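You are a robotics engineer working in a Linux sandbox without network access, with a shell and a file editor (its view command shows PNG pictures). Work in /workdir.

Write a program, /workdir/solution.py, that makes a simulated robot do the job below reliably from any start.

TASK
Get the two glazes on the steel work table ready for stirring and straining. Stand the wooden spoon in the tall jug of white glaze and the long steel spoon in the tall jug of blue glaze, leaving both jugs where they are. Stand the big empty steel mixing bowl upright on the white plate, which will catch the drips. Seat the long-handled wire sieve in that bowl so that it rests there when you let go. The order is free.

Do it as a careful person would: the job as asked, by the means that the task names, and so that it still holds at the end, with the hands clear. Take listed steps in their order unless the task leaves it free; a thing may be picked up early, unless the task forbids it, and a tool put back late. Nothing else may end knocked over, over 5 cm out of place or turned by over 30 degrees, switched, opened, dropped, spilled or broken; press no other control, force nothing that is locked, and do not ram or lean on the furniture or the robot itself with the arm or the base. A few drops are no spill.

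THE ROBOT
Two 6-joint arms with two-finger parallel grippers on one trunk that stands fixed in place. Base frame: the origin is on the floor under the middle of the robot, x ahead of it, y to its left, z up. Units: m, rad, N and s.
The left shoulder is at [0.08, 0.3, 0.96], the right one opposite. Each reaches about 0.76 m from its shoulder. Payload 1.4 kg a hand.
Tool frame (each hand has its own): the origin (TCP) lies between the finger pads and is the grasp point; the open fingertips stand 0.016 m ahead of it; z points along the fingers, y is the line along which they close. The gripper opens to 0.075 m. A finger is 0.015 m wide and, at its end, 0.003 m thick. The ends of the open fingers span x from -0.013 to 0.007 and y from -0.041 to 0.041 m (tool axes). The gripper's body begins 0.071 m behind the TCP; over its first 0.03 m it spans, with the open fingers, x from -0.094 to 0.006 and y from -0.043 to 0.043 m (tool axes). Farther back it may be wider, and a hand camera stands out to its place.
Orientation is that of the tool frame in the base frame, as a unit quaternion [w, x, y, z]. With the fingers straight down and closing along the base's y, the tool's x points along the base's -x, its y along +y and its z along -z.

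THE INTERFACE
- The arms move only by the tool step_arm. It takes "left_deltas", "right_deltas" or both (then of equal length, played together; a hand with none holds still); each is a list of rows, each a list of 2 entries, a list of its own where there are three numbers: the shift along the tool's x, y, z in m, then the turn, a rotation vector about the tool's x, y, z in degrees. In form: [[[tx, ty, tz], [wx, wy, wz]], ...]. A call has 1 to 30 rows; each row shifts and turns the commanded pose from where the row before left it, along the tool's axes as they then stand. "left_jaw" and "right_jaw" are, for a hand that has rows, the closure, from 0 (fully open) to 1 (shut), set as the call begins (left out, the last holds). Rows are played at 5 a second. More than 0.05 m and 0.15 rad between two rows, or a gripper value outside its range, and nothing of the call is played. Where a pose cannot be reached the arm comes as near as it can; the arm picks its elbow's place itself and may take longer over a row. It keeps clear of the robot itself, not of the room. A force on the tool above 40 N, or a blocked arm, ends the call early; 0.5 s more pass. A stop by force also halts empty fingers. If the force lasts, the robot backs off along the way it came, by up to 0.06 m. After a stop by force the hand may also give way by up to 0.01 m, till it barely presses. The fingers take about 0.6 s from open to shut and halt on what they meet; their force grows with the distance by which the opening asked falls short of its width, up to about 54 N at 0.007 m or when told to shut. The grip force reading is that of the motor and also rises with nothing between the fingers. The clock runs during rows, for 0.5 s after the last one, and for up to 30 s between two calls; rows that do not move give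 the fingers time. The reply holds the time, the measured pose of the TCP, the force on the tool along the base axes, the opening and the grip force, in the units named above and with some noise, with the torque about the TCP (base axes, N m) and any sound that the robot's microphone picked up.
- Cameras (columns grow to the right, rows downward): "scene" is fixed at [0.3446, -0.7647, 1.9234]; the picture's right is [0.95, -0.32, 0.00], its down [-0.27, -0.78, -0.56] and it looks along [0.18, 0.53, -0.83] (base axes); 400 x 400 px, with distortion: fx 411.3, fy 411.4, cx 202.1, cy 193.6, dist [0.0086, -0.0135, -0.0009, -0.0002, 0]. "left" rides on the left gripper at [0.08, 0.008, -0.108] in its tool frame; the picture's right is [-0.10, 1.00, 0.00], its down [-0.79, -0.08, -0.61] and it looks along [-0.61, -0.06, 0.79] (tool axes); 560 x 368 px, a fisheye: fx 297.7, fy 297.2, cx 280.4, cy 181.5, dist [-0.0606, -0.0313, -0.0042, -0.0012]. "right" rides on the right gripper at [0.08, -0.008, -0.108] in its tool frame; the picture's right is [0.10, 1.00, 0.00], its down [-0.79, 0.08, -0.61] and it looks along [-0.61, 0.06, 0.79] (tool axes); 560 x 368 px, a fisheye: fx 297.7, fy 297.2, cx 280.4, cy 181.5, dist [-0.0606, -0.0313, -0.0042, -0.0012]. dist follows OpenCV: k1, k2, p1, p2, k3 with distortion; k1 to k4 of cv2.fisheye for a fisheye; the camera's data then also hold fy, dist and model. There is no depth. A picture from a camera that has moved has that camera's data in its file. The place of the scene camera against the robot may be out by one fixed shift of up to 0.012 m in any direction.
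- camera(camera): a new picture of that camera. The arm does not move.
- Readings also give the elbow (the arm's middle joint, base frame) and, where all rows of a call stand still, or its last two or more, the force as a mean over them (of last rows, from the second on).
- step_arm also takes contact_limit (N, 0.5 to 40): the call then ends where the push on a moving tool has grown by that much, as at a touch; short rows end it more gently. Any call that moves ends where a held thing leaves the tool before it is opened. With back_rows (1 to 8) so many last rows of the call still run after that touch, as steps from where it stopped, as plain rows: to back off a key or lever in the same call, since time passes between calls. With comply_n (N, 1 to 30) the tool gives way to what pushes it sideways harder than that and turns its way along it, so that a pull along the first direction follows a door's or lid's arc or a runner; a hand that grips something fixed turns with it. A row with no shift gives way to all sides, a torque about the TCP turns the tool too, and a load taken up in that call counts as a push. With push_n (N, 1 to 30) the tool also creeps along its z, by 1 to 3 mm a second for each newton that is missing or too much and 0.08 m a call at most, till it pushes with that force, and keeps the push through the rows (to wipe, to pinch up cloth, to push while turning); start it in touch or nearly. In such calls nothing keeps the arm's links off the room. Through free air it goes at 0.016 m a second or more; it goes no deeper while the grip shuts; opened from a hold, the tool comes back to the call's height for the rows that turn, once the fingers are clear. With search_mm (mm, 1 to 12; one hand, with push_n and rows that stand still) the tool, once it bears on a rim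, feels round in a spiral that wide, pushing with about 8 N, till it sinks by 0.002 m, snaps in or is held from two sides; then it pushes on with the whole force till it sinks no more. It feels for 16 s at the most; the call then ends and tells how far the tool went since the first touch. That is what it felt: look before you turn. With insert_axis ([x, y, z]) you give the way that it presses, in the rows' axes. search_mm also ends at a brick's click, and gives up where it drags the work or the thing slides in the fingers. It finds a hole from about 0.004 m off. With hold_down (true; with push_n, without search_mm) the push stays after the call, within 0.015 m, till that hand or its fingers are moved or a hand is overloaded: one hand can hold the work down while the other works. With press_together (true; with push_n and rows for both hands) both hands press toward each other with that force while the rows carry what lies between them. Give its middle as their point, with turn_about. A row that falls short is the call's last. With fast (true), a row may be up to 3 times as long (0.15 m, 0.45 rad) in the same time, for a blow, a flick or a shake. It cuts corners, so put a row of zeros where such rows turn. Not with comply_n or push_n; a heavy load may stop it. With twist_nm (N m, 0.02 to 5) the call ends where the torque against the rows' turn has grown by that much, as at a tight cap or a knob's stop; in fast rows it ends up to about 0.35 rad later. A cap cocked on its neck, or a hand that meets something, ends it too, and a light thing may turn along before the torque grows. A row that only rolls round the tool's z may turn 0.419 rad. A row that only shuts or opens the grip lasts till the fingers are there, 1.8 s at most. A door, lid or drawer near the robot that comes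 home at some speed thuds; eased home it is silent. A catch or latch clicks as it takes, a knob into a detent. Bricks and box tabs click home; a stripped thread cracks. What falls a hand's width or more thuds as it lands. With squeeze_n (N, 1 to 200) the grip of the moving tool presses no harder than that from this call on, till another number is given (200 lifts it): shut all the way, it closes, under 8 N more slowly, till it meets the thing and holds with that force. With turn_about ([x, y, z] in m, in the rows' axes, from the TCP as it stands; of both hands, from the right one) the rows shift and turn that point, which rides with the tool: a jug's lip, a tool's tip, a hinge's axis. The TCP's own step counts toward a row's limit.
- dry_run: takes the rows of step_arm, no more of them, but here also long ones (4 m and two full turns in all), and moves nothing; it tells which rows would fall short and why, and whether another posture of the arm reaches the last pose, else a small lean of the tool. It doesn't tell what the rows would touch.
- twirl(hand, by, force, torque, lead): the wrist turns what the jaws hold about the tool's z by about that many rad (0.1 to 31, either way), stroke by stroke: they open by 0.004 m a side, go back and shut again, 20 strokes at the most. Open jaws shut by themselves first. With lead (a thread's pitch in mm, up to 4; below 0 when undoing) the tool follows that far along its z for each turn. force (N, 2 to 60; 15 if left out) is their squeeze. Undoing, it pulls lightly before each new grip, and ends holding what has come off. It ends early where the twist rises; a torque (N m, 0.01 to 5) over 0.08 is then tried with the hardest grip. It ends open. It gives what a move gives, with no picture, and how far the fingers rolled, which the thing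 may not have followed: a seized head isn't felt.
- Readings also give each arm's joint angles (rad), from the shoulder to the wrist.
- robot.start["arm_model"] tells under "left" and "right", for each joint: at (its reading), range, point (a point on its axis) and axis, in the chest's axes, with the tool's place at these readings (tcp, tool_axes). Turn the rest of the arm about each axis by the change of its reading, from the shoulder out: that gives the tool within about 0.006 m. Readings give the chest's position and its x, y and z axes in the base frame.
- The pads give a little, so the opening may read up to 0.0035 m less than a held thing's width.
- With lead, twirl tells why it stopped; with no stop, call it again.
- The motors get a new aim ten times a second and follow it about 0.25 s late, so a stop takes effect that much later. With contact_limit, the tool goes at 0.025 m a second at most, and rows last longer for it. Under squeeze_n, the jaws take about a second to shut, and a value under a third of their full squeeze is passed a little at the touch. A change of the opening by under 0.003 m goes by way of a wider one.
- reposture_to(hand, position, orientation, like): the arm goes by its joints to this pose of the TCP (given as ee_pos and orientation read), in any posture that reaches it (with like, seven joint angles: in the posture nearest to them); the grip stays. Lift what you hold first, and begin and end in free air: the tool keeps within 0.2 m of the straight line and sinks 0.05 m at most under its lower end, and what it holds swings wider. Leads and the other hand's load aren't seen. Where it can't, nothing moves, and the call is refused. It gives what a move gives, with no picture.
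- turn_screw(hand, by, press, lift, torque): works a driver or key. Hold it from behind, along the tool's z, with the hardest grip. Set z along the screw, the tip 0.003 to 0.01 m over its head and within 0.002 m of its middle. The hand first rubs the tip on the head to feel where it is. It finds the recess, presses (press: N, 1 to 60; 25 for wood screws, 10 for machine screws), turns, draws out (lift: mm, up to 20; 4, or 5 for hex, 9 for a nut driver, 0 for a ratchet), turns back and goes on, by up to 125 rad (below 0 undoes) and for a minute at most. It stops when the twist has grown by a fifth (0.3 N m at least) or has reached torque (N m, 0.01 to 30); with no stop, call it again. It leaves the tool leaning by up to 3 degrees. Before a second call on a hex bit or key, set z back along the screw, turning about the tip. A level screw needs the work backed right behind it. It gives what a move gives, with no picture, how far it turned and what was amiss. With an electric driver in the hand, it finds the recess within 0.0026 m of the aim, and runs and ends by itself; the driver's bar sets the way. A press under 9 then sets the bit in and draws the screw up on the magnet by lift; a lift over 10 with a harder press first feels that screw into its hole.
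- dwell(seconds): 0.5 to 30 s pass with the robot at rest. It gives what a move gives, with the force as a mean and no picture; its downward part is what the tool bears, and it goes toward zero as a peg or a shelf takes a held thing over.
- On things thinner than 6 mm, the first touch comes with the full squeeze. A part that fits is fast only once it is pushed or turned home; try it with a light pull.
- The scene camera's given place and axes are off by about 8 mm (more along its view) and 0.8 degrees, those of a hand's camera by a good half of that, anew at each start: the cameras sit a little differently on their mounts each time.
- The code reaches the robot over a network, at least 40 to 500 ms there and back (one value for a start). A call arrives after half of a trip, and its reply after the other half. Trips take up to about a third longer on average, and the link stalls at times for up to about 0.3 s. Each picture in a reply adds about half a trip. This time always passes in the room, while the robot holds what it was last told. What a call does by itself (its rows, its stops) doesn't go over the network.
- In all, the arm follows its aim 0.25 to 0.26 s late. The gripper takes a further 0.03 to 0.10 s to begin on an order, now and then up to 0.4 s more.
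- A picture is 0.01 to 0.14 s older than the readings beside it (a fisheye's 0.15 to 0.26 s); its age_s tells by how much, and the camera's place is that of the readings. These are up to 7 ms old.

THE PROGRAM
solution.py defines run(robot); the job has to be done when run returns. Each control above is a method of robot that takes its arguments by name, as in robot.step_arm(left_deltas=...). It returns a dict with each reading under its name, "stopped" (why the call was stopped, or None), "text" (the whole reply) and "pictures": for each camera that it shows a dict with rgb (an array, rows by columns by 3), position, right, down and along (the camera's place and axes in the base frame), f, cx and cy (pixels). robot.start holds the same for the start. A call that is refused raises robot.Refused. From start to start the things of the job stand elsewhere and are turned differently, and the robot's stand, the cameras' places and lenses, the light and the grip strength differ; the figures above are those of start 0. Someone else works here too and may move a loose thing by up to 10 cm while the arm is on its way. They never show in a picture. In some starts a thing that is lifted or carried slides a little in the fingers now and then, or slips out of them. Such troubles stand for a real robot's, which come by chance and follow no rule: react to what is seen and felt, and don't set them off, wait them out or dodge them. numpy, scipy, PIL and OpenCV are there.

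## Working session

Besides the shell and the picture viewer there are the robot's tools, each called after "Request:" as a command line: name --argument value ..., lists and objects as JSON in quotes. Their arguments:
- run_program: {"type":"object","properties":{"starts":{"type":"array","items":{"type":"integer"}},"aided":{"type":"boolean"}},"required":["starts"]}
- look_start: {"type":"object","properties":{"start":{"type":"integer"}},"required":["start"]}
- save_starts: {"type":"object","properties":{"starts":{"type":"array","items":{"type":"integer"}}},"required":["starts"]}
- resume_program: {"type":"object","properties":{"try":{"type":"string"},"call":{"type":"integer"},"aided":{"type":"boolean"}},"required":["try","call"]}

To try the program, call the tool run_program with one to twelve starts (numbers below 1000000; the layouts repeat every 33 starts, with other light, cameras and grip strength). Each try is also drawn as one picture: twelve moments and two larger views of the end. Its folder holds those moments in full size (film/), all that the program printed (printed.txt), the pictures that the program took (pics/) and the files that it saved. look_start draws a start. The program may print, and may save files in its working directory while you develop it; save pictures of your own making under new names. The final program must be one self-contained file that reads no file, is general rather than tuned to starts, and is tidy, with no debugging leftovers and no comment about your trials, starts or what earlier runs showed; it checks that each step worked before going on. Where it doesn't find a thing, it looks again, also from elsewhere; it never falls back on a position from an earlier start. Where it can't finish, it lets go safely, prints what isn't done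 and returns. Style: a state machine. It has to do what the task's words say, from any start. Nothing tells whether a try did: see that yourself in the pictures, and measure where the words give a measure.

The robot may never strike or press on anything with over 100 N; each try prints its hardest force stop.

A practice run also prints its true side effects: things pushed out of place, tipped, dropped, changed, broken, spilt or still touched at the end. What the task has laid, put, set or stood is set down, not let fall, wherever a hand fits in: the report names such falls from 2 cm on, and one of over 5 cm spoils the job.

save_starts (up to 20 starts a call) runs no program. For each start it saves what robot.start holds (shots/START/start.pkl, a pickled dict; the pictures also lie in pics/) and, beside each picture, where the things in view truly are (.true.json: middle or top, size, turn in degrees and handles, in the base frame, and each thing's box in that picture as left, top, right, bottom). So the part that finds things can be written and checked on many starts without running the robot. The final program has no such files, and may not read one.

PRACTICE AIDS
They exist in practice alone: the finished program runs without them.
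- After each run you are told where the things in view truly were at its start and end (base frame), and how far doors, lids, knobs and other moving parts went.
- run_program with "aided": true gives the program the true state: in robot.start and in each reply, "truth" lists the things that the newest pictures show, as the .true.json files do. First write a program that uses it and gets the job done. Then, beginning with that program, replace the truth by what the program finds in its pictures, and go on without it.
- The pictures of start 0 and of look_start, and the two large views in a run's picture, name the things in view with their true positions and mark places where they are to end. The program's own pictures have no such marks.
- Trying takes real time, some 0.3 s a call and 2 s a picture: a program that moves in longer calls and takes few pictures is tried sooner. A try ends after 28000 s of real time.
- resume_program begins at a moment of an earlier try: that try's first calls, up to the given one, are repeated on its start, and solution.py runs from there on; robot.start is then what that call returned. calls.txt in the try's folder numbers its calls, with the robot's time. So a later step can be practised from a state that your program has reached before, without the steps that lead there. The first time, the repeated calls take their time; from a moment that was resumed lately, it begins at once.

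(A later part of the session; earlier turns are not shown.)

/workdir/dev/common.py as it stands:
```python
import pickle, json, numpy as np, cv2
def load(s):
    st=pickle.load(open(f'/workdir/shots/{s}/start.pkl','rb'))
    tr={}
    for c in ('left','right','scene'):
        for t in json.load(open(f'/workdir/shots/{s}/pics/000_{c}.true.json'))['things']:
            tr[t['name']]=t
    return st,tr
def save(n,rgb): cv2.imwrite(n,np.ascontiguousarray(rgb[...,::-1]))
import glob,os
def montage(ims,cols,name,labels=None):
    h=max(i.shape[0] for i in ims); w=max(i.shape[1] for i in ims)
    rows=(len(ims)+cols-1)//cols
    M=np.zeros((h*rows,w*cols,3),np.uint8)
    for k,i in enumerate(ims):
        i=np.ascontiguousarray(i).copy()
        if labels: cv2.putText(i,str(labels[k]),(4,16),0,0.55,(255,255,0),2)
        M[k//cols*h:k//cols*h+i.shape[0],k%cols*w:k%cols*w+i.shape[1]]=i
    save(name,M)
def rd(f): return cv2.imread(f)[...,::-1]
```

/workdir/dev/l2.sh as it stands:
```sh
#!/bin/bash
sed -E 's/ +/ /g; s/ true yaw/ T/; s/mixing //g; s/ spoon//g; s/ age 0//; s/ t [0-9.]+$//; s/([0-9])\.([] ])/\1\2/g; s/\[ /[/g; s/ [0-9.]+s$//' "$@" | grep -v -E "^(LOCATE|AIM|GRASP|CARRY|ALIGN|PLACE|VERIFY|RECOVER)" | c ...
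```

```bash
cd /workdir/dev; cat plan.py; cat eyes.py
```

```text
def handle_grasps(places, heights, leans, tilts, backwards):
    """Pinches from above on a handle along x. The hand leans toward +x; its camera looks from +x unless backwards."""
    return moved(places, 0, heights) @ turned(0, tilts) @ turned(1, leans) @ turned(2, 180 * backwards) @ turned(0, 180.0)


@dataclasses.dataclass
class Handling:
    """The ways to hold a thing and to set it down, each with its cost."""

    grasps: np.ndarray
    grasp_costs: np.ndarray
    goals: np.ndarray
    goal_costs: np.ndarray
    opening: float
    drop: float
    target: str = None
    elbow: float = 0.0
    point: tuple = (0.0, 0.0, 0.0)

    def raised(self, arm, q, height):
        """The posture on the way down to q that has the thing this much higher."""
        return arm.raised(q, height, self.elbow, self.point)

    def placings(self, arm, grasp):
        """For each goal, the posture and its cost."""
        postures, leeway = arm.solve(self.goals @ grasp)
        over = self.raised(arm, postures, self.drop + 0.03)
        return postures, self.goal_costs + cramp(np.minimum(leeway, arm.leeway(over)))


def bowl_handling(room, loose):
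    """Pinches on the rim. A goal short of the plate's middle is a last resort; the other arm then centres the bowl."""
    around, slant, side = grid(np.arange(0, 360, 10.0), np.arange(-15, 61, 7.5), (-90.0, 90.0))
    grasps = (turned(2, around) @ moved(0.1245, 0, 0.125) @ turned(1, 12.0) @ moved(0, 0, -0.017)
              @ turned(2, side) @ turned(1, slant) @ turned(0, 180.0))
    short, yaw, x, y = grid((0.0, 0.03, 0.06), np.arange(0, 360, 5.0), *[np.arange(-12, 13, 4.0) if loose else (0.0,)] * 2)
    tilt = np.hypot(x, y)
    goals = (moved(0, -short, 0.005 + 0.001 * tilt + 0.3 * short) @ room.things[PLATE]
             @ turned(0, x) @ turned(1, y) @ turned(2, yaw))
    return Handling(grasps, (slant / 60) ** 2, goals, (tilt / 6) ** 2 + 300 * short, 0.05, 0.11, PLATE)


def spoon_grasps(name, places, leans, backwards):
    """The steel handle is flat and sinks to the table at its end, so there both fingertips must be down."""
    place, lean, tilt, backwards = grid(places, leans, (-15, -10, -6, -3, 0, 3, 6, 10, 15.0), backwards)
    most = 15.0 if name == WOODEN else np.interp(place, (0.16, 0.21, 0.23), (15, 4, 2))
    grasps = handle_grasps(LENGTH[name] / 2 - place, 0.0, lean, tilt, backwards)
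    tips = apply(grasps, box_corners((-0.013, 0.007), (-0.02, 0.02), (0.016,)))
    grasps[:, 2, 3] += 0.0015 - tips[..., 2].min(1)
    return grasps[abs(tilt) <= most], ((lean / 40) ** 2 + 1.5 * (tilt / most) ** 2)[abs(tilt) <= most]


def spoon_handling(room, name, loose):
    places, best = {WOODEN: ((0.23, 0.24, 0.25, 0.26), 0.25), STEEL: ((0.21, 0.22, 0.23), 0.222)}[name]
    grasps, costs = spoon_grasps(name, places, np.arange(-15, 31, 5.0), (0,))
    costs += ((LENGTH[name] / 2 - grasps[:, 0, 3] - best) / 0.018) ** 2
    around, lean, out, above = grid(np.arange(0, 360, 10.0), np.arange(-5, 21, 5.0), (-0.015, 0.0, 0.015),
                                    (0.0, 0.008, 0.016) if loose else (0.0,))
    goals = (room.things[TARGET[name]] @ turned(2, around) @ moved(out, 0, 0.009 + above) @ turned(1, 90 + lean)
             @ moved(-LENGTH[name] / 2, 0, -0.008))
    return Handling(grasps, costs, goals, ((lean - 12) / 20) ** 2 + 60 * above, 0.036, 0.235, TARGET[name], 0.5)


def sieve_grasps(places, leans, tilts, backwards):
    place, lean, tilt, backwards = grid(places, leans, tilts, backwards)
    return handle_grasps(place, 0.079 - 0.1 * place, lean + 6, tilt, backwards), lean, tilt


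def sieve_handling(room):
    grasps, lean, tilt = sieve_grasps((0.165,), np.arange(20, 51, 5.0), (-4.0, 0.0, 4.0), (0,))
    costs = ((lean - 40) / 30) ** 2 + (tilt / 5) ** 2
    goals = room.things[BOWL] @ turned(2, np.arange(0, 360, 10.0)) @ SEAT
    return Handling(grasps, costs, goals, np.zeros(len(goals)), 0.06, 0.14, BOWL, point=np.linalg.inv(grasps)[:, :3, 3].mean(0))


def handling(room, name, loose=False):
    """loose: with goals that allow for a thing that has shifted in the fingers."""
    if name in LENGTH:
        return spoon_handling(room, name, loose)
    return bowl_handling(room, loose) if name == BOWL else sieve_handling(room)


def turning_handling(arm, room, name, way):
    """Ways to slide a spoon or the sieve round on the table till the arm can take it up as way needs."""
    if name == SIEVE:
        grasps, lean, tilt = sieve_grasps((0.18, 0.2), np.arange(-30, 41, 10.0), np.arange(-20, 21, 5.0), (0, 1))
        costs, shifts = (lean / 60) ** 2 + (tilt / 20) ** 2, (0.0,)
    else:
        grasps, costs = spoon_grasps(name, np.arange(0.11, 0.22, 0.025), np.arange(-30, 31, 10.0), (0, 1))
        shifts = np.arange(-0.12, 0.13, 0.04)
    now, balls = room.things[name], SHAPES[name].balls
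    x, y, yaw = grid(shifts, shifts, np.arange(-105, 106, 15.0))
    part = np.linspace(0, 1, 9)[:, None]
    sweep = moved(part * x, part * y, 0) @ now @ turned(2, part * yaw)
    points = apply(sweep, balls[:, :3])
    gaps = room.clearance(points, balls[:, 3], skip=(name,)).min(-1)
    front = points[..., balls[:, 2] < 0.02, 0].min(-1)
    free = (gaps[1:].min(0) >= np.minimum(gaps[0], 0.012)) & (front[-1] >= np.minimum(front[0], room.front()))
    goals = sweep[-1, free]
    effort = crowding(gaps[-1, free] / 2) + (4 * np.hypot(x, y) + abs(yaw) / 300)[free]
    ahead = way.grasp_costs + [best_placing(arm, room, name, way, grasp)[0] for grasp in way.grasps]
    few = np.argsort(ahead)[:30]
    poses = goals[:, None] @ way.grasps[few]
    best = np.argsort(effort + (ahead[few] + cramp(arm.solve(poses)[1] - 0.1)).min(1))[:60]
    again = ahead[few] + picking_costs(arm, room, name, way, poses[best].reshape(-1, 4, 4), 0.1).reshape(-1, len(few))
    return Handling(grasps, costs, goals[best], effort[best] + again.min(1), way.opening, 0.06)


def cramp(leeway):
    return np.where(leeway > 0.045, (np.maximum(0.25 - leeway, 0) / 0.17) ** 2, np.inf)


def crowding(gap):
    return np.where(gap > 0.002, (np.maximum(0.025 - gap, 0) / 0.012) ** 2, np.inf)


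def held_balls(name, grasp):
    balls = SHAPES[name].balls
    return np.column_stack([apply(np.linalg.inv(grasp), balls[:, :3]), balls[:, 3]])


def best_placing(arm, room, name, way, grasp, like=None):
    """The cheapest way to set the thing down from this grasp: (cost, posture, goal). like: a posture to keep to."""
    (postures, costs), load = way.placings(arm, grasp), held_balls(name, grasp)
    if like is not None:
        costs += 4 * ((postures - like) ** 2).sum(1)

    def tightness(q):
        points, radii = arm.balls(q, way.opening, load)
        gaps = room.clearance(points, radii, skip=(name,), hollow=(way.target,))
        if name not in LENGTH:
            mine = slice(-4 - len(load), -4)
            gaps[:, mine] = room.clearance(points[:, mine], radii[mine], skip=(name, way.target, PLATE))
        return crowding(gaps.min(1))

    few, best = np.argsort(costs)[:120], (np.inf, None, None)
    least = costs[few] + tightness(postures[few])
    for bound, i in sorted(zip(least, few))[:20]:
        if bound >= best[0]:
            break
        cost = costs[i] + tightness(np.linspace(postures[i], way.raised(arm, postures[i], way.drop), int(way.drop / 0.025) + 2)).max()
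        if cost < best[0]:
            best = (cost, postures[i], way.goals[i])
    return best


def picking_costs(arm, room, name, way, poses, spare=0.0):
    """What it costs the open hand to come down to each of these poses."""
    postures, leeway = arm.solve(poses)
    costs = cramp(leeway - spare)
    usable = np.isfinite(costs)
    points, radii = arm.balls(np.linspace(postures[usable], arm.raised(postures[usable], HOVER), 4), way.opening)
    gaps = room.clearance(points, radii, skip=(name,)).min((0, 2))
    above = (points[0, :, :, 2] - radii - TABLE)[:, radii >= 0.005].min(1)
    costs[usable] += crowding(np.minimum(gaps, above + 0.01))
    return costs


def best_grasp(arm, room, name, way):
    """The cheapest grasp from which the thing can also be set down: (cost, grasp)."""
    own = SHAPES[name].distance(apply(way.grasps, HAND_BODY[:, :3]).reshape(-1, 3), True)
    costs = way.grasp_costs + crowding((own.reshape(-1, len(HAND_BODY)) - HAND_BODY[:, 3]).min(1) + 0.005)
    costs += picking_costs(arm, room, name, way, room.things[name] @ way.grasps)
    grasps, costs = way.grasps[np.isfinite(costs)], costs[np.isfinite(costs)]
    least, best = costs + way.placings(arm, grasps[:, None])[1].min(1, initial=np.inf), (np.inf, None)
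    for i in np.argsort(least)[:60]:
        if least[i] >= best[0] - 0.1:
            break
        cost = costs[i] + best_placing(arm, room, name, way, grasps[i])[0]
        if cost < best[0]:
            best = (cost, grasps[i])
    return best


def route(arm, room, goal, skip=(), level=None):
    """Postures from the present one to the goal, round what is in the way. level: a tool direction to keep upright."""
    t = np.linspace(0, 1, 25)[:, None]
    line = arm.posture() * (1 - t) + goal * t
    bumps = np.hstack([np.sin(np.pi * t) ** 0.7, np.sin(2 * np.pi * t)])
    rods = arm.other.rods()

    def paths(rows):
        return line + bumps @ rows.reshape(-1, 2, 6)

    def gaps(q):
        points, radii = arm.balls(q, arm.jaw)
        beside = rods.distance(points[..., ::4, :].reshape(-1, 3), False).reshape(*q.shape[:-1], -1) - radii[::4]
        return np.minimum(np.minimum(room.clearance(points, radii, skip), points[..., 2] - radii - TABLE).min(-1), beside.min(-1))

    first, last = gaps(line[[0, -1]])
    widening = min(0.08 * np.linalg.norm(goal - line[0]), 0.1)
    wanted = np.minimum(0.04, np.minimum(first + widening * t, last + widening * (1 - t))[:, 0])

    def score(rows):
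        q = paths(rows)
        cost = (np.maximum(wanted - gaps(q), 0) ** 2).sum(1) * 3000 + (np.maximum(0.07 - arm.leeway(q), 0) ** 2).sum(1) * 3000
        if level is not None:
            cost += 10 * np.maximum(0.9 - (arm.tool_at(q)[..., :3, :3] @ level)[..., 2], 0).mean(1)
        return -cost - 8 * (np.diff(q, axis=1) ** 2 * [3, 3, 2, 1, 1, 0.5]).sum((1, 2))

    def safe(q, margin):
        return (gaps(q) >= np.minimum(margin, wanted - 0.008)).all() and arm.leeway(q[1:]).min() > min(0.02, arm.leeway(q[0]))

    if safe(line, 0.04):
        return line[1:]
    for lift, rounds in ((0.3, 8), (0.7, 16)):
        best = paths(maximise(score, -lift * np.eye(12)[1], [0.2, 0.25, 0.25, 0.3, 0.2, 0.2] + [0.15] * 6, rounds, 72))[0]
        if safe(best, 0.015):
            return best[1:]
    raise Setback("no free way for the arm")


SURE = {BOWL: 0.45, BLUE: 0.28, PLATE: 0.52, SIEVE: 0.42, WHITE: 0.23, WOODEN: 0.53, STEEL: 0.62}
PLAUSIBLE = {BOWL: 0.4, BLUE: 0.15, PLATE: 0.4, SIEVE: 0.33, WHITE: 0.1, WOODEN: 0.48, STEEL: 0.45}
SURE_STANDING = {WOODEN: 0.38, STEEL: 0.34}


class Eyes:
    """Takes pictures and keeps the room in step with what they show."""

    def __init__(self, robot, arms, room):
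        self.robot, self.arms, self.room = robot, arms, room
        self.correction = np.eye(4)

    def look(self, arm=None):
        """A new view from this arm's camera, or else from the scene camera."""
        camera = arm.hand if arm else "scene"
        picture = self.robot.camera(camera=camera)["pictures"][camera]
        view = arm.view(picture) if arm else View(picture)
        if not arm:
            view.frame = view.frame @ self.correction
        return view.without([part for other in self.arms if other is not arm for part in other.outline()])

    def watch(self):
        """Views from the scene camera and from the arms that are parked."""
        return [self.look(arm) for arm in (None, *self.arms) if not arm or arm.is_parked()]

    def align(self):
        """Finds how the scene camera truly sits, from the things already found. Returns its view."""
        view, parts = self.look(), []
        for name, frame in self.room.things.items():
            probes = LOOKS[name].probes
            parts.append(np.hstack([apply(frame, probes[:, :3]), apply(frame, probes[:, 3:6]), probes[:, 6:]]))
        looks, vary = Looks(parts), nudged(view.frame)
        pitch, yaw = grid(*[np.arange(-3, 3.1, 0.3)] * 2)
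        guesses = looks.best_few([view], vary(np.eye(4))(np.column_stack([np.zeros((len(yaw), 3)), pitch, yaw, 0 * yaw])))
        spread = (0.006, 0.006, 0.012, 0.3, 0.3, 0.8)
        errors = np.array([looks.refine([view], vary(guess), spread, (3.0, 1.5, 1.5)) for guess in guesses])
        self.correction = np.linalg.inv(errors[looks.match([view], errors, 1.5).argmax()] @ view.frame) @ view.frame
        view.frame, view.fields = view.frame @ self.correction, {}
        return view

    def unhidden(self, views, name):
        """The views less the other things that are tall enough to hide this one."""
        parts = [apply(frame, SHAPES[other].balls[:, :3]) for other, frame in self.room.things.items()
                 if other != name and SHAPES[other].top > SHAPES[name].top - 0.01 and other not in self.room.doubtful]
        return [view.without(parts) for view in views]

    def vacant(self, cells, radius, skip=()):
        """Where on the table the middle of something of this radius can be."""
        free = np.min([np.linalg.norm((cells - arm.base)[..., :2], axis=-1) for arm in self.arms], 0) < 0.76
        for name, frame in self.room.things.items():
            if name not in skip and name not in LENGTH and name not in self.room.doubtful:
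                free &= np.linalg.norm(cells[..., :2] - frame[:2, 3], axis=-1) > SHAPES[name].wall[-1, 0] + radius - 0.03
        return free

    def search(self, name, views, within=np.inf):
        """Seeks the thing on the table, this near to where it was last."""
        looks, views, room = LOOKS[name], self.unhidden(views, name), self.room
        last = room.things.get(name, np.eye(4))[:2, 3]
        radius = 0.0 if name in LENGTH else SHAPES[name].wall[-1, 0]
        partners = [name, TARGET.get(name), *(other for other in TARGET if TARGET[other] == name)]

        def allowed(cells):
            return self.vacant(cells, radius, partners) & (np.linalg.norm(cells[..., :2] - last, axis=-1) < within)

        yaws = np.arange(0, 360, 5.0) if name in (SIEVE, WOODEN, STEEL) else [0.0]
        places = [room.resting(name, place) for place in looks.likely_places(views, yaws, 8, allowed)]
        frame, belief = looks.best_fit(views, places, on_table, (0.006, 0.006, 3))
        if belief < SURE[name]:
            return False
        if name in (WHITE, BLUE):
            frames = frame @ turned(2, np.arange(0, 360, 5.0))
            frame = frames[JUG_HANDLE.belief(views, frames).argmax()]
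        room.place(name, frame)
        return True

    def search_bottles(self, views):
        places = BOTTLE_LOOKS.likely_places(views, [0.0], 10, lambda cells: self.vacant(cells, 0.07))
        frames = np.array([BOTTLE_LOOKS.refine(views, on_table(place), (0.005, 0.005, 1)) for place in places])
        self.room.bottles = list(frames[BOTTLE_LOOKS.belief(views, frames) > 0.38])

    def recheck(self, name, views):
        """The thing's frame if the views show it about where it was, and nowhere else more clearly; else None."""
        looks, views, last = LOOKS[name], self.unhidden(views, name), self.room.things[name]
        x, y = grid(*[np.arange(-0.108, 0.11, 0.006)] * 2)
        frames = np.array([looks.refine(views, on_table(frame), (0.006, 0.006, 2 if name in TARGET else 0.1))
                           for frame in (last, *looks.best_few(views, moved(x, y, 0) @ last, 2))])
        match, elsewhere = looks.match(views, frames, 1.5), np.linalg.norm((frames - last)[:, :3, 3], axis=1) > 0.02
        if looks.plausibility(views, frames[0]) < PLAUSIBLE[name] or (elsewhere & (match > 1.15 * match[0] + 0.05)).any():
            return None
        return frames[0]

    def held(self, arm, name, grasp, views):
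        """The grasp as it is now, or None if the views don't show the thing in the hand."""
        looks, tool, pinch = HELD_LOOKS[name], arm.tool(), moved(*grasp[:3, 3])
        frame = tool @ np.linalg.inv(grasp)
        if name == BOWL:
            x, y, yaw = grid(*[np.arange(-27, 28, 3.0)] * 2, (-6.0, 0.0, 6.0))
            frames = frame @ pinch @ turned(0, x) @ turned(1, y) @ turned(2, yaw) @ np.linalg.inv(pinch)
        else:
            on_edge = name == STEEL and arm.reading("opening") < 0.006 and abs(grasp[1, 1]) > 0.7
            slide, pivot, roll = grid(np.arange(-0.09, 0.05, 0.01), np.arange(-45, 46, 2.5), (-90.0, 90.0) if on_edge else (0.0,))
            frames = tool @ turned(1, pivot) @ np.linalg.inv(grasp) @ pinch @ turned(0, roll) @ np.linalg.inv(pinch)
            frames = frames @ moved(slide, 0, 0)
            frame = looks.best_few(views, frames[(slide ** 2 < 1e-6) & (pivot == 0)], 1)[0]
        frame, belief = looks.best_fit(views, [frame, *looks.best_few(views, frames)], nudged(tool),
                                       (0.006, 0.005, 0.006, 3, 3, 3), 1.2)
        return np.linalg.inv(frame) @ tool if belief > 0.17 else None

    def standing(self, name, views):
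        """Seeks this spoon in its jug."""
        looks, jug = STANDING_LOOKS[name], self.room.things[TARGET[name]]
        around, foot, roll = grid(np.arange(0, 360, 8.0), (-0.04, -0.02, 0.0, 0.02), np.arange(0, 180, 45.0))
        frames = (jug @ turned(2, around) @ moved(foot, 0, 0.008) @ turned(1, 90 + np.degrees((0.058 - foot) / 0.2))
                  @ turned(0, roll) @ moved(-LENGTH[name] / 2, 0, -0.008))
        frame, belief = looks.best_fit(views, looks.best_few(views, frames, 4),
                                       lambda frame: nudged(frame @ moved(-0.07, 0, 0.008))(frame),
                                       (0.002, 0.005, 0.005, 25, 3, 3))
        if belief > SURE_STANDING[name]:
            self.room.place(name, frame)

    def seated(self, views):
        """Seeks the sieve in the bowl."""
        looks, bowl = LOOKS[SIEVE], self.room.things[BOWL]
        yaw, out, up = grid(np.arange(0, 360, 3.0), (-0.008, 0.0, 0.008), (-0.005, 0.003, 0.011))
        frames = bowl @ turned(2, yaw) @ moved(out, 0, up) @ SEAT
        frame, belief = looks.best_fit(views, looks.best_few(views, frames, 4),
                                       lambda frame: nudged(frame @ moved(0, 0, 0.08))(frame), (0.008, 0.008, 0.008, 6, 4, 3))
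        if belief > SURE[SIEVE]:
            self.room.place(SIEVE, frame)

    def check(self, name, views):
        """Seeks the thing where the task wants it, in views of that place. It stays doubtful if it isn't seen."""
        self.room.doubtful.add(name)
        if name in LENGTH:
            self.standing(name, views)
        elif self.search(BOWL, views, 0.2) and name == SIEVE:
            self.seated(views)
```

```bash
cd /workdir/dev; cat vis.py; cat outl.py; cat dbg.py; cat l3.sh; cat p4.py
```

```text
def hand_parts(opening):
    """Corners of the convex parts of the gripper, in the tool frame."""
    half = opening / 2
    finger = np.vstack([box_corners((-0.006, 0.007), (half, half + 0.003), (0.016,)),
                        box_corners((-0.060, 0.007), (half, half + 0.024), (-0.055,)),
                        box_corners((-0.094, 0.007), (half, half + 0.024), (-0.075,))])
    return [finger, finger * [1, -1, 1], box_corners((-0.094, 0.006), (-0.043, 0.043), (-0.105, -0.068))]


EDGE, WARM, BUSY = 0, 2, 3


def cue_field(rgb, free):
    """Per pixel: the edge's direction (as a doubled angle), warmth of colour, fine detail, and whether it counts."""
    smooth = cv2.GaussianBlur(rgb.astype(np.float32), (0, 0), 0.9)
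    sharp = smooth - cv2.GaussianBlur(smooth, (0, 0), 5.0)
    gx, gy = (cv2.Sobel(sharp, cv2.CV_32F, *d, scale=1 / 8) for d in ((1, 0), (0, 1)))
    xx, yy, xy = (gx * gx).mean(2), (gy * gy).mean(2), (gx * gy).mean(2)
    contrast = cv2.GaussianBlur(xx + yy, (0, 0), 2.5) + 2.0
    light = np.log(smooth + 20)
    detail = light.mean(2) - cv2.GaussianBlur(light.mean(2), (0, 0), 2.0)
    detail = np.sqrt(cv2.GaussianBlur(detail * detail, (0, 0), 1.5))
    return np.dstack([(yy - xx) / contrast, -2 * xy / contrast, 2.5 * (light[..., 0] - light[..., 2]),
                      2.5 * detail / (detail + 0.04), np.ones_like(xx)]) * free[..., None]


CELLS = np.dstack([*np.meshgrid(np.arange(0.2, 0.95, 0.002), np.arange(-0.9, 0.9, 0.002)), np.full((900, 375), TABLE)])


class View:
    """One picture, with the lens and the camera's pose."""

    def __init__(self, picture):
        self.rgb, self.frame = np.asarray(picture["rgb"]), camera_pose(picture)
        self.focal = np.array([picture["f"], picture.get("fy", picture["f"])])
        self.centre = np.array([picture["cx"], picture["cy"]])
        self.dist = np.array(picture.get("dist", np.zeros(5)), float)
        self.fisheye = picture.get("model") == "fisheye"
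        self.free = np.zeros(self.rgb.shape[:2], np.uint8)
        self.free[3:-3, 3:-3] = 1
        if self.fisheye:
            rows, columns = np.indices(self.free.shape)
            self.free[np.hypot(columns - self.centre[0], rows - self.centre[1]) > 0.92 * self.focal[0]] = 0
        self.fields = {}

    def lens(self, local):
        x, y, z, k = local[..., 0], local[..., 1], local[..., 2], self.dist
        if self.fisheye:
            radius = np.hypot(x, y) + 1e-9
            angle = np.arctan2(radius, z)
            scale = angle * self.squeeze(angle) / radius
            flat = np.stack([x * scale, y * scale], -1)
        else:
            x, y = x / np.maximum(z, 1e-3), y / np.maximum(z, 1e-3)
            r2 = np.minimum(x * x + y * y, 1.5)
            scale = 1 + r2 * (k[0] + r2 * (k[1] + r2 * k[4]))
            flat = np.stack([x * scale + 2 * k[2] * x * y + k[3] * (r2 + 2 * x * x),
                             y * scale + 2 * k[3] * x * y + k[2] * (r2 + 2 * y * y)], -1)
        return flat * self.focal + self.centre

    def squeeze(self, angle):
        a2, k = np.minimum(angle, 1.15) ** 2, self.dist
        return 1 + a2 * (k[0] + a2 * (k[1] + a2 * (k[2] + a2 * k[3])))

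    def project(self, points):
        return self.lens((points - self.frame[:3, 3]) @ self.frame[:3, :3])

    def rays(self, pixels):
        """Unit rays of a fisheye's pixels, in the camera's axes."""
        flat = (np.asarray(pixels, float) - self.centre) / self.focal
        radius = np.linalg.norm(flat, axis=-1, keepdims=True) + 1e-9
        angle = radius
        for _ in range(15):
            angle = radius / self.squeeze(angle)
        return np.concatenate([flat * np.sin(angle) / radius, np.cos(angle)], -1)

    def without(self, parts, margin=2):
        """The view less what these convex parts hide."""
        hidden, view = np.zeros_like(self.free), copy.copy(self)
        for corners in parts:
            if (corners.mean(0) - self.frame[:3, 3]) @ self.frame[:3, 2] > 0:
                if len(corners) < 30:
                    corners = np.vstack([(corners[:, None] * t + corners * (1 - t)).reshape(-1, 3) for t in (0.25, 0.5)])
                cv2.fillConvexPoly(hidden, cv2.convexHull(np.int32(np.clip(self.project(corners), -3000, 3000))), 1)
        view.free, view.fields = self.free & ~cv2.dilate(hidden, np.ones((2 * margin + 1,) * 2, np.uint8)), {}
        return view

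    def shows(self, points):
        """The share of these points that is in view."""
        return self.sample(self.free, self.project(points)).mean()

    def sample(self, image, pixels):
        flat = np.clip(pixels, -50, 3000).astype(np.float32).reshape(-1, pixels.shape[-2], 2)
        return cv2.remap(image, flat, None, cv2.INTER_LINEAR).reshape(*pixels.shape[:-1], -1)

    def support(self, probes, frames, blur):
        """For each frame and probe: how well the picture bears the probe out, and how far it is in view."""
        if blur not in self.fields:
            self.fields[blur] = cv2.GaussianBlur(cue_field(self.rgb, self.free), (0, 0), blur)
        local, cue = np.linalg.inv(self.frame) @ frames, probes[:, 7]
        first, last = apply(local, probes[:, :3]), apply(local, probes[:, 3:6])
        a, b = self.lens(first), self.lens(last)
        dx, dy = np.moveaxis(unit(b - a), -1, 0)
        side = np.stack([-dy, dx], -1) * (2 * self.focal[0] * probes[:, 6] / np.linalg.norm(first + last, axis=-1))[..., None]
        edge = (cue == EDGE)[:, None]
        one = self.sample(self.fields[blur], np.where(edge, (a + b) / 2 + side, a))
        two = self.sample(self.fields[blur], np.where(edge, (a + b) / 2 - side, b))
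        both, step = (one + two) / 2, one * two[..., 4:] - two * one[..., 4:]
        weight = np.minimum(np.linalg.norm(b - a, axis=-1) / 3, 1)
        agree = np.select([cue == EDGE, cue == WARM], [both[..., 0] * (dx * dx - dy * dy) + both[..., 1] * 2 * dx * dy,
                                                      np.tanh(step[..., WARM])], step[..., BUSY])
        return agree * weight, np.where(cue == EDGE, both[..., 4], one[..., 4] * two[..., 4]) * weight

    def from_above(self, height):
        """The cues over the table's top, as if all in the picture lay at this height."""
        if ("above", height) not in self.fields:
            pixels = self.project(CELLS + height * UP)
            free = self.sample(self.free, pixels)[..., 0] & (np.linalg.norm(np.gradient(pixels, axis=0), axis=-1) > 0.4)
            field = cue_field(self.sample(cv2.GaussianBlur(self.rgb, (0, 0), 0.6), pixels), free)
            self.fields["above", height] = cv2.GaussianBlur(field, (0, 0), 1.8)[::2, ::2].copy()
        return self.fields["above", height]


def feature_matches(views):
    """Rays to the same features in pairs of views: (view a, view b, ray a, ray b)."""
    sift, found = cv2.SIFT_create(contrastThreshold=0.015), []
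    for view in views:
        points, codes = sift.detectAndCompute(cv2.cvtColor(view.rgb, cv2.COLOR_RGB2GRAY), view.free)
        found.append((view.rays([p.pt for p in points]), np.sqrt(codes / codes.sum(1, keepdims=True))))
    out = []
    for a, b in itertools.combinations(range(len(views)), 2):
        (rays_a, codes_a), (rays_b, codes_b) = found[a], found[b]
        gap = 1 - codes_a @ codes_b.T
        best, two = gap.argmin(1), np.partition(gap, 1, axis=1)
        good = (two[:, 0] < 0.64 * two[:, 1]) & (gap.argmin(0)[best] == np.arange(len(best)))
        out += [(a, b, rays_a[i], rays_b[best[i]]) for i in np.flatnonzero(good)]
    return [np.array(column) for column in zip(*out)]


def epipolar_errors(frames, matches):
    """By what angle the two rays of each match miss one another."""
    a, b, rays_a, rays_b = matches
    rays_a = np.einsum("nij,nj->ni", frames[a, :3, :3], rays_a)
    rays_b = np.einsum("nij,nj->ni", frames[b, :3, :3], rays_b)
    base = unit(frames[b, :3, 3] - frames[a, :3, 3])
    across_a, across_b = np.cross(base, rays_a), np.cross(base, rays_b)
    return dot(across_a, rays_b) / np.sqrt(dot(across_a, across_a) + dot(across_b, across_b) + 1e-4)


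def robust_fit(errors, start, spread, scales):
    """Gauss-Newton with a prior round zero and outliers weighted down."""
    x = np.array(start, float)
    for scale in np.repeat(scales, 3):
        now = errors(x)
        weight = 1 / (1 + (now / scale) ** 2) / scale
        slope = np.array([(errors(x + 1e-3 * step) - now) / 1e-3 for step in np.diag(spread)]).T * weight[:, None]
        x -= spread * np.linalg.solve(slope.T @ slope + np.eye(len(x)), slope.T @ (now * weight) + x / spread)
    return x


def wires(segments, radius=0.0, gap=0.012):
    """Probes (end, end, radius, cue) for edges along these segments, or on both sides of a wire of this radius."""
    pieces = np.vstack([chain(np.linspace(a, b, int(np.linalg.norm(b - a) / gap) + 2)) for a, b in segments])
    return np.column_stack([pieces.reshape(-1, 6), np.tile([radius, EDGE], (len(pieces), 1))])


def steps(cue, more, less):
    """Probes for pairs of points, of which the first shows more of the cue."""
    return np.column_stack([more, less, np.tile([0.0, cue], (len(more), 1))])


def oval(centre, length, width, height):
    return ring(1.0, 0.0, 20)[[*range(9), *range(11, 20)]] * [length, width, 0] + [centre, 0, height]


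def mirrored(points):
    return np.vstack([chain(points), chain(points) * [1, -1, 1]])


def spoon_looks(cue, edges, end, centre, length, width):
    axis = np.linspace((end + 0.006, 0, 0.005), (centre - length - 0.02, 0, 0.012), 14)
    head = oval(centre, 0.62 * length, 0.62 * width, 0.012)[:, 0]
    round_head = oval(centre, length + 0.018, width + 0.018, 0.005)[:, 0]
    return [edges, wires(oval(centre, length, width, 0.012), 0.0, 0.02), steps(cue, head, round_head),
            steps(cue, axis, axis + [0, 0.025, 0]), steps(cue, axis, axis - [0, 0.025, 0]),
            steps(cue, axis[[0, 0, 1, 1]], axis[[0, 1, 0, 1]] - [0.035, 0, 0])]


def sieve_looks():
    handle = mirrored([(0.085, 0.019, 0), (0.116, 0.0095, 0), (0.221, 0.012, 0), (0.229, 0.0085, 0), (0.232, 0, 0)])
    ear = mirrored([(-0.086, 0.014, 0), (-0.103, 0.012, 0), (-0.11, 0, 0)])
    parts = [*np.split(wires(ring(0.085, 0.0), 0.002), 2), np.vstack([wires(handle, 0.0018), wires(ear, 0.0015, 0.02)])]
    for part in parts:
        part[:, [2, 5]] = 0.079 - 0.1 * part[:, [0, 3]]
    return parts


def jug_looks(radius, height, surface, level):
    return [*np.split(wires(ring(radius, height), 0.001), 2), *np.split(wires(ring(surface, level, 32), 0.0, 0.02), 2)]


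class Looks:
    """Parts, each made of probes, by which a thing is known in pictures."""

    def __init__(self, parts):
        self.probes = np.vstack(parts)
        self.parts = np.repeat(np.eye(len(parts)), [len(part) for part in parts], 0)

    def evidence(self, views, frames, blur):
        """For each frame and part: how much speaks for it, and how much of it is in view."""
        points = apply(frames[::len(frames) // 8 + 1], self.probes[::3, :3])
        return sum((np.array(view.support(self.probes, frames, blur)) @ self.parts for view in views if view.shows(points)),
                   np.zeros((2, len(frames), self.parts.shape[1])))

    def match(self, views, frames, blur):
        agree, seen = self.evidence(views, frames, blur).sum(-1)
        return agree / (seen + 0.3 * len(self.probes))

    def belief(self, views, frames):
        """High only where all the parts show: about 0.5 and more for the thing itself."""
        agree, seen = self.evidence(views, frames, 1.5)
        return np.exp(np.log(np.maximum(agree / (seen + 0.6 * self.parts.sum(0)), 0) + 0.03).mean(-1))

    def plausibility(self, views, frame):
        """Like the belief, but parts that are out of view don't count against the frame."""
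        agree, seen = self.evidence(views, frame[None], 1.5)[:, 0]
        weight = seen / (seen + 0.3 * self.parts.sum(0))
        return np.exp(weight @ np.log(np.maximum(agree / (seen + 1e-3), 0) + 0.03) / max(weight.sum(), 2.0))

    def refine(self, views, place, spread, blurs=(4.0, 1.5, 1.5)):
        """The best of the frames place(row), for rows of about this spread round zero."""
        row, spread = np.zeros(len(spread)), np.array(spread, float)
        views = [view for view in views if view.shows(apply(place(row[None]), self.probes[:, :3])) > 0.05]
        for step, blur in enumerate(blurs if views else ()):
            row = maximise(lambda rows: self.match(views, place(rows), blur) - 0.01 * ((rows / spread) ** 2).sum(1),
                           row, spread / 2.5 ** step, 3, 12 * len(spread) + 18)
        return place(row[None])[0]

    def best_fit(self, views, frames, vary, spread, favour=1.0):
        """Refines each of the frames. Returns the best one and the belief in it; the first counts favour times."""
        frames = np.array([self.refine(views, vary(frame), spread) for frame in frames])
        beliefs = self.belief(views, frames)
        best = 0 if favour * beliefs[0] >= beliefs.max() else beliefs.argmax()
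        return frames[best], beliefs[best]

    def best_few(self, views, frames, count=3):
        """The frames that match best, no two of them much alike."""
        scores, points, few = self.match(views, frames, 2.5), apply(frames, self.probes[::5, :3]), []
        for _ in range(count):
            few.append(scores.argmax())
            scores[np.linalg.norm(points - points[few[-1]], axis=-1).max(1) < 0.02] = -np.inf
        return frames[few]

    def likely_places(self, views, yaws, count, allowed):
        """Frames on the table where the upper probes agree best with the views."""
        top = self.probes[self.probes[:, 2] > self.probes[:, 2].max() - 0.04]
        field = np.sum([view.from_above(round(top[:, 2].mean(), 2)) for view in views], 0)
        seen = field[..., 4:]
        field = np.dstack([field[..., :2] / np.sqrt(2 * seen + 2), field[..., 2:4] / (seen + 1e-3)])
        cells, cue, scores = CELLS[::2, ::2], np.int32(top[:, 7]), []
        for yaw in yaws:
            a, b = (apply(turned(2, yaw), ends) / 0.004 + 60 for ends in (top[:, :3], top[:, 3:6]))
            across = 2 * bearing(b - a)
            side = np.cross(unit(b - a), UP) * top[:, 6:7] / 0.004
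            kernel = np.zeros((121, 121, 4), np.float32)
            for place, channel, weight in [((a + b) / 2 + sign * side, channel, 0.5 * (cue == EDGE) * wave(across))
                                           for sign in (1, -1) for channel, wave in enumerate((np.cos, np.sin))] + [
                                               (a, cue, 1.0 * (cue != EDGE)), (b, cue, -1.0 * (cue != EDGE))]:
                np.add.at(kernel, (np.int32(place[:, 1] + 0.5), np.int32(place[:, 0] + 0.5), channel), weight)
            scores.append(sum(cv2.filter2D(field[..., i], -1, kernel[..., i]) for i in {0, 1, *cue}))
        scores, places = np.where(allowed(cells) & (seen[..., 0] > 0.5), scores, -np.inf), []
        for _ in range(count):
            turn, row, column = np.unravel_index(scores.argmax(), scores.shape)
            places.append(pose(cells[row, column], np.eye(3)) @ turned(2, yaws[turn]))
            alike = np.cos(np.radians(np.subtract(yaws, yaws[turn]))) > 0.9
            scores[alike, max(row - 10, 0):row + 11, max(column - 10, 0):column + 11] = -np.inf
        return places


def on_table(frame):
    return lambda rows: moved(rows[:, 0], rows[:, 1], 0) @ frame @ turned(2, rows[:, 2])


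def nudged(pivot):
    """Shifts (m) and turns (degrees) a frame along and about the pivot's axes."""
    return lambda frame: lambda rows: pivot @ pose(rows[:, :3], rot(np.radians(rows[:, 3:]))) @ np.linalg.inv(pivot) @ frame


STEEL_HANDLE = [(-0.133, 0.002, 0.002), (-0.127, 0.008, 0.002), (-0.08, 0.008, 0.008), (0.05, 0.004, 0.018)]
LOOKS = {
    BOWL: Looks([*np.split(wires(ring(0.1243, 0.122, 72), 0.0025), 4), wires(ring(0.057, 0.005, 16), 0.0, 0.03)]),
    PLATE: Looks([*np.split(wires(ring(0.1275, 0.025, 72)), 4), steps(BUSY, ring(0.1275, 0.025, 16)[:, 0], ring(0.05, 0.005, 16)[:, 0])]),
    BLUE: Looks(jug_looks(0.0644, 0.2, 0.056, 0.063) + np.split(steps(WARM, ring(0.12, 0.0, 12)[:, 0], ring(0.035, 0.063, 12)[:, 0]), 2)),
    WHITE: Looks(jug_looks(0.067, 0.204, 0.0615, 0.04)),
    SIEVE: Looks(sieve_looks()),
    WOODEN: Looks(spoon_looks(WARM, wires(chain([(-0.148, 0, 0.006), (0.064, 0, 0.008)]), 0.0055, 0.008), -0.149, 0.107, 0.044, 0.024)),
    STEEL: Looks(spoon_looks(BUSY, wires(mirrored(STEEL_HANDLE)), -0.134, 0.094, 0.04, 0.028)),
}
JUG_HANDLE = Looks([wires(chain([(-0.095, 0, 0.06), (-0.095, 0, 0.165)]), 0.006),
                    wires(chain([(-0.07, 0, 0.187), (-0.093, 0, 0.187)]), 0.002, 0.005),
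                    wires(mirrored([(0.08, 0, 0.201), (0.056, 0.034, 0.201)]), 0.001, 0.005)])
BOTTLE_LOOKS = Looks([*np.split(wires(ring(0.014, 0.116, 16)), 2), wires(chain([(0, 0, 0.01), (0, 0, 0.08)]), 0.021),
                      wires(chain([(0, 0, 0.1), (0, 0, 0.116)]), 0.014, 0.005)])


def handle_parts(name, count):
    """The edges of a spoon's handle in so many lengths, from its end."""
    probes = LOOKS[name].probes[LOOKS[name].parts[:, 0] > 0]
    return np.array_split(probes[np.argsort(probes[:, 0])], count)


HELD_LOOKS = {**LOOKS, STEEL: Looks([*handle_parts(STEEL, 2), wires(oval(0.094, 0.04, 0.028, 0.012))])}
NECK = np.array([(0.068, -0.008, 0.008), (0.068, 0.008, 0.008), (0.062, 0, 0.01), (0.072, 0, 0.006)] * 2)
STANDING_LOOKS = {
    WOODEN: Looks(handle_parts(WOODEN, 4)[:3]),
    STEEL: Looks([*handle_parts(STEEL, 4)[:3], steps(BUSY, NECK, NECK + np.repeat([0.03 * UP, -0.03 * UP], 4, 0))]),
}


# ---------------- development wrapper
import pickle, time
NAMES={'steel mixing bowl':(BOWL,0),'white plate':(PLATE,0),'sieve':(SIEVE,-0.061),'wooden spoon':(WOODEN,0),'serving spoon':(STEEL,0),'white glaze jug':(WHITE,0.0185),'blue glaze jug':(BLUE,0.0185)}
np.set_printoptions(precision=3,suppress=True,linewidth=200)
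G=dict(n=0,truth={},t=0,last=None,rec=[],views={},fit=None)
def log(*a):
    with open('log.txt','a') as f: print(*a,file=f)
class Proxy:
    def __init__(s,r): s.r=r; s.start=r.start; s.Refused=r.Refused; s.note(r.start)
    def note(s,r):
        G['t']=r.get('time_s',G['t']); t=r.get('truth') or []
        if isinstance(t,dict): t=t.get('things',t)
        for a in t:
            if a['name'] in NAMES:
                n=NAMES[a['name']][0]; o=G['truth'].get(n); a=dict(a,n=G['n'])
                if o and n!=G.get('busy') and (np.linalg.norm(np.subtract(a['centre'],o['centre']))>(0.015 if n==G.get('near') else 0.004) or abs((a['yaw']-o['yaw']+180)%360-180)>8): log('    !!MOVED',n,o['centre'],o['yaw'],o['tilt'],'->',a['centre'],a['yaw'],a['tilt'],'calls',o['n'],G['n'])
                G['truth'][n]=a
    def __getattr__(s,k):
        def f(**kw):
            r=getattr(s.r,k)(**kw); G['n']+=1; s.note(r)
            snd=[(a,b) for a,b in r.items() if 'sound' in a or 'heard' in a]
            if r.get('stopped') or snd: log('    STOP',G['n'],str(r.get('stopped'))[:70],snd or '')
            return r
        return f
def err(name,F):
    t=G['truth'].get(name)
    if F is None: return 'None'
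    o='at %s yaw %.0f tilt %.0f'%(F[:3,3],np.degrees(bearing(F[:3,0])),np.degrees(np.arccos(np.clip(F[2,2],-1,1))))
    if not t: return o
    off={v[0]:v[1] for v in NAMES.values()}[name]
    c=apply(F,np.array([[-off,0,t['size'][2]/2]]))[0]
    o+=' ERR %s'%((c-t['centre'])*1000).round()
    if 'handles' in t:
        h={WOODEN:(-0.059,0,0.006),STEEL:(-0.037,0,0.010),SIEVE:(0.169,0,0.061)}[name]
        o+=' h %s'%((apply(F,np.array([h]))[0]-t['handles'][0])*1000).round()
    return o+' true yaw %.0f tilt %.0f age %d'%(t['yaw'],t['tilt'],G['n']-t['n'])
def wrap(cls,name,after,before=None):
    f=getattr(cls,name)
    def g(s,*a,**k):
        b=before and before(s,*a,**k); r=f(s,*a,**k); after(s,r,b,*a,**k); return r
    setattr(cls,name,g)
def _look(s,r,b,arm=None): r.index=G['n']; r.camera=arm.hand if arm else 'scene'
wrap(Eyes,'look',_look)
def _fit(s,r,b,*a,**k): G['fit']=r
wrap(Looks,'best_fit',_fit)
def _ev(s,r,b,*a): G['ev']=r
wrap(Looks,'evidence',_ev)
def keep(kind):
    def before(s,*a,**k):
        views=[x for x in a if isinstance(x,list)][0]; vs=[]
        for v in views:
            d={k:x for k,x in v.__dict__.items() if k not in('rgb','fields','free')}; d['free']=cv2.imencode('.png',v.free)[1]; vs.append(d)
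        args=[(x.hand,x.tool(),x.reading('opening')) if isinstance(x,Arm) else x for x in a if not isinstance(x,list)]
        G['rec'].append(dict(kind=kind,n=G['n'],views=vs,args=args,things=dict(s.room.things),doubtful=set(s.room.doubtful),truth=dict(G['truth'])))
        return time.process_time()
    return before
def dt(b): return '%.1fs'%(time.process_time()-b)
wrap(Eyes,'search',lambda s,r,b,name,*a:log('  search',name,r,'%.2f'%G['fit'][1],err(name,s.room.things[name] if r else G['fit'][0]),dt(b)),keep('search'))
wrap(Eyes,'search_bottles',lambda s,r,b,*a:log('  bottles',*[f[:2,3] for f in s.room.bottles]),keep('bottles'))
wrap(Eyes,'recheck',lambda s,r,b,name,*a:log('  recheck',name,'%.2f'%G['pl'],'seen %.0f'%G['ev'][1].sum(),err(name,r)),keep('recheck'))
def _held(s,r,b,arm,name,grasp,views):
    d=np.linalg.inv(grasp)@np.linalg.inv(G['fit'][0])@arm.tool(); d=np.linalg.inv(d)
    log('  held',name,'%.2f'%G['fit'][1],'shift',(d[:3,3]*1000).round(),'turn',np.degrees(rotvec(d[:3,:3])).round(),'open',arm.reading('opening'),err(name,G['fit'][0]),dt(b))
wrap(Eyes,'held',_held,keep('held'))
wrap(Eyes,'standing',lambda s,r,b,name,*a:log('  standing',name,'%.2f'%G['fit'][1],err(name,G['fit'][0])),keep('standing'))
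wrap(Eyes,'seated',lambda s,r,b,*a:log('  seated','%.2f'%G['fit'][1],err(SIEVE,G['fit'][0])),keep('seated'))
wrap(Eyes,'align',lambda s,r,b:log('  aligned',r.camera,(s.correction[:3,3]*1000).round(),np.degrees(rotvec(s.correction[:3,:3])).round(1)))
def _pl(s,r,b,*a): G['pl']=r
wrap(Looks,'plausibility',_pl)
wrap(Arm,'calibrate',lambda s,r,b,v:log('  calibrated',s.hand,np.degrees(s.turn_error).round(1)))
wrap(Arm,'grip',lambda s,r,b,o:log('  grip',o,'->',s.reading('opening'),'call',G['n']))
wrap(Job,'plan',lambda s,r,b:log('  plan',r[0].hand,'TURN' if r[1].target is None else 'direct',r[2][:3,3],r[2][:3,2].round(2),np.degrees(r[0].solve(s.room.things[s.name]@r[2])[0]).round(),dt(b)),lambda s:time.process_time())
wrap(Job,'bring_over',lambda s,r,b:log('  over change %.2f'%r,np.degrees(s.placing).round(),dt(b)),lambda s:time.process_time())
def _state(k):
    def before(s):
        G['busy']=s.name if k in('carry','align','place','turn','verify') else None
        G['near']=s.name if k=='grasp' else None
        if k!='choose': log(k.upper(),s.name,'call',G['n'],'t',G['t'])
    wrap(Job,'on_'+k,lambda *a:None,before)
for _k in State:
    if _k is not State.END: _state(_k.name.lower())
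_print=print
def print(*a,**k):
    if 'file' not in k: log('PRINT',*a)
    _print(*a,**k)
def run(robot):
    job=Job(Proxy(robot))
    try: job.run()
    finally:
        pickle.dump(G['rec'],open('rec.pkl','wb')); log('END',G['n'],G['t'],dict(job.tries),'cpu %.0f'%time.process_time())
#!/bin/bash
# log excerpt: run from-pattern count
./l2.sh ../runs/$1/log.txt | sed -E 's/ at \[[^]]*\] yaw [-0-9]+//; s/stopped in row ([0-9]+) \((right|left) hand\): the held thing left.*/row \1 LEFT TOOL/; s/ h \[[^]]*\]//; s/ seen [0-9]+//; s/ tilt 0//g' | grep -v "^PRINT.*LEFT TOOL" | awk -v p="$2" -v n="$3" '$0~p&&!s{s=1} s&&c<n{print;c++}'
from dv import *
import sys
for s in map(int,sys.argv[1:]) if sys.argv[1:] else range(33):
    st,tr=load(s); room=truth_room(tr); R=Arm(Fake(st),'right'); L=Arm(Fake(st),'left'); o=f'{s:2d}'
    if PLATE not in room.things: room.place(PLATE,moved(.465,.11,.9))
    for name in TARGET:
      if name not in room.things: o+=' | ?'; continue
      arm=L if name==SIEVE else R; o+=' | '+name[:3]
      for k in range(3):
        way=handling(room,name); c,g=best_grasp(arm,room,name,way); tag=''
        if c>2.5 and name!=BOWL:
            t=turning_handling(arm,room,name,way); c2,g2=best_grasp(arm,room,name,t)
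            if c2+k+1<c: way,c,g,tag=t,c2,g2,'T'
        if g is None: o+=' NONE'; break
        c2,q,goal=best_placing(arm,room,name,way,g); o+=' %s%.1f'%(tag,c)
        if not tag: 
            if name in LENGTH: o+=' y%.0f sw%.0f'%(np.degrees(bearing(goal[:3,0])),np.degrees(q[4]))
            break
        room.place(name,goal)
      if g is None: continue
      if name==BOWL: room.place(BOWL,room.things[PLATE]@moved(0,0,.005))
      elif name in LENGTH: room.place(name,room.things[TARGET[name]]@turned(2,np.degrees(bearing(goal[:3,2])-bearing(room.things[TARGET[name]][:3,0])))@moved(-0.0,0,0.009)@turned(1,108.0)@moved(-LENGTH[name]/2,0,-0.008))
    print(o,flush=True)
```

```bash
cd /workdir/dev; ls ../runs ../runs/017 | head -80; cat dv.py; cat l2.sh; for r in 013 014 016 017; do for d in ../runs/$r/*/; do s=$(basename $d); [ -f $d/log.txt ] || continue; echo "== $r/$s"; awk '/^APPROACH mixing/{b=1} /^(VERIFY|RECOVER)/{b=0} b&&/plan|grip|held|STOP/' $d/log.txt | sed -E 's/ at \[.*//; s/ [0-9.]+s$//; s/ call [0-9]+//; s/  +/ /g; s/held mixing bowl/H/' | tr '\n' ';' | cut -c1-420; echo; done; done
```

```text
../runs:
003_start27
004_start0
005_start0
006_start0
006_start4
007_start0
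008_start0
008_start1
008_start11
008_start27
008_start32
008_start7
009_start11
009_start4
009_start7
010_start0
010_start1
010_start11
011_start13
011_start2
011_start27
011_start3
011_start4
011_start5
012_start13
012_start14
012_start19
012_start22
012_start29
012_start3
012_start36
012_start5
013_start2
013_start27
013_start5
014_start37
014_start38
014_start60
014_start65
015_start0
016_start41
016_start93
016_start95
016_start98
017_start126
017_start131
017_start66
017_start67
017_start70
017_start71
017_start79
017_start82
017_start88
017_start89
017_start92
017_start97
from common import *
import time
for f in ('core','shapes','vis','outl','eyes','arm','plan','job','aid'): exec(compile(open(f'/workdir/dev/{f}.py').read(),f+'.py','exec'))
np.set_printoptions(precision=2,suppress=True,linewidth=200)
class Fake:
    def __init__(s,st): s.start=st
def pics(run,cam):
    d=glob.glob(f'/workdir/runs/{run}')[0]; out=[]
    for f in sorted(glob.glob(d+f'/pics/*_{cam}.png')):
        p=json.load(open(f[:-4]+'.json')); p['rgb']=np.ascontiguousarray(rd(f)); p['file']=f; out.append(p)
    return out
def draw(im,view,w,F,col,sc=1):
    a,b=(view.project(apply(F,w[:,k:k+3])) for k in (0,3))
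    for p,q in zip((a+.5)*sc-.5,(b+.5)*sc-.5):
        if max(abs(p).max(),abs(q).max())<3000: cv2.line(im,tuple(np.int32(p*16)),tuple(np.int32(q*16)),col,1,cv2.LINE_AA,4)
SURV=(0,1,7,11,27,32,3,5,13,14,19,22,29,36)
def survey(s):
    st,tr=load(s); A={h:Arm(Fake(st),h) for h in ('right','left')}; V={}
    cf=f'/tmp/cal{s}.pkl'; C=pickle.load(open(cf,'rb')) if os.path.exists(cf) else {}
    run=[r for r in (f'008_start{s}',f'012_start{s}') if os.path.exists('/workdir/runs/'+r)][0]
    for h,a in A.items():
        a.reply={h+'_opening':0.004}
        if h in C: a.turn_error,a.mount=C[h]
        V[h]=[a.view(p) for p in pics(run,h)[1:]]
        if h not in C: a.calibrate(V[h]); C[h]=(a.turn_error,a.mount)
    pickle.dump(C,open(cf,'wb')); V['scene']=View(pics(run,'scene')[-1])
    return st,tr,A,V
def records(run,kind=None):
    d=f'/workdir/runs/{run}'; out=[]
    for r in pickle.load(open(d+'/rec.pkl','rb')):
        if kind and r['kind']!=kind: continue
        r['run']=run; r['load']=lambda r=r:[mkview(d,v) for v in r['views']]; out.append(r)
    return out
def mkview(d,v):
    w=View.__new__(View); w.__dict__.update(v); w.free=cv2.imdecode(v['free'],0); w.fields={}
    cams=[int(l.split()[0]) for l in open(d+'/calls.txt') if l.split()[-1]=='camera']
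    files=[f for f in sorted(glob.glob(d+'/pics/*.png'),key=lambda f:int(os.path.basename(f).split('_')[0])) if not os.path.basename(f).startswith('000')]
    w.file=files[cams.index(v['index'])]; assert v['camera'] in w.file
    w.rgb=np.ascontiguousarray(rd(w.file)); return w
def shown(v,sc=1):
    im=v.rgb.copy(); im[v.free==0]=(im[v.free==0]*0.6+[0,0,90]).astype(np.uint8); return cv2.resize(im,None,fx=sc,fy=sc,interpolation=cv2.INTER_CUBIC)
class Hand:
    def __init__(s,a): s.hand,s.T,s.o=a
    def tool(s): return s.T
    def reading(s,k): return s.o
def eyes_for(r):
    e=Eyes.__new__(Eyes); e.room=Room(); e.room.things=dict(r['things']); e.room.doubtful=set(r['doubtful']); st,_=load(0); e.arms=[Arm(Fake(st),h) for h in('right','left')]; return e
def edges(name): return LOOKS[name].probes[LOOKS[name].probes[:,7]==0]
OFF={v[0]:v[1] for v in NAMES.values()}
HND={WOODEN:(-0.059,0,0.006),STEEL:(-0.037,0,0.010),SIEVE:(0.169,0,0.061)}
def perr(name,F,t):
    """error (mm) of centre and, for handled things, of the far end"""
    c=apply(F,np.array([[-OFF[name],0,t['size'][2]/2]]))[0]-t['centre']
    if name not in HND: return c*1000,c*1000
    h=apply(F,np.array([HND[name]]))[0]-t['handles'][0]
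    k=(LENGTH[name]/2/-HND[name][0]) if name in LENGTH else 0.061/0.108
    return c*1000,(c+(c-h)*k)*1000
def corr_of(run):
    out={}
    for l in open(f'/workdir/runs/{run}/log.txt'):
        if 'aligned' in l:
            a=[np.array(x.split(']')[0].split(),float) for x in l.split('[')[1:]]; out[l.split()[1]]=pose(a[0]/1000,rot(np.radians(a[1])))
    return out
#!/bin/bash
sed -E 's/ +/ /g; s/ true yaw/ T/; s/mixing //g; s/ spoon//g; s/ age 0//; s/ t [0-9.]+$//; s/([0-9])\.([] ])/\1\2/g; s/\[ /[/g; s/ [0-9.]+s$//' "$@" | grep -v -E "^(LOCATE|AIM|GRASP|CARRY|ALIGN|PLACE|VERIFY|RECOVER)" | cut -c1-170ls: cannot access '../runs/017': No such file or directory
```

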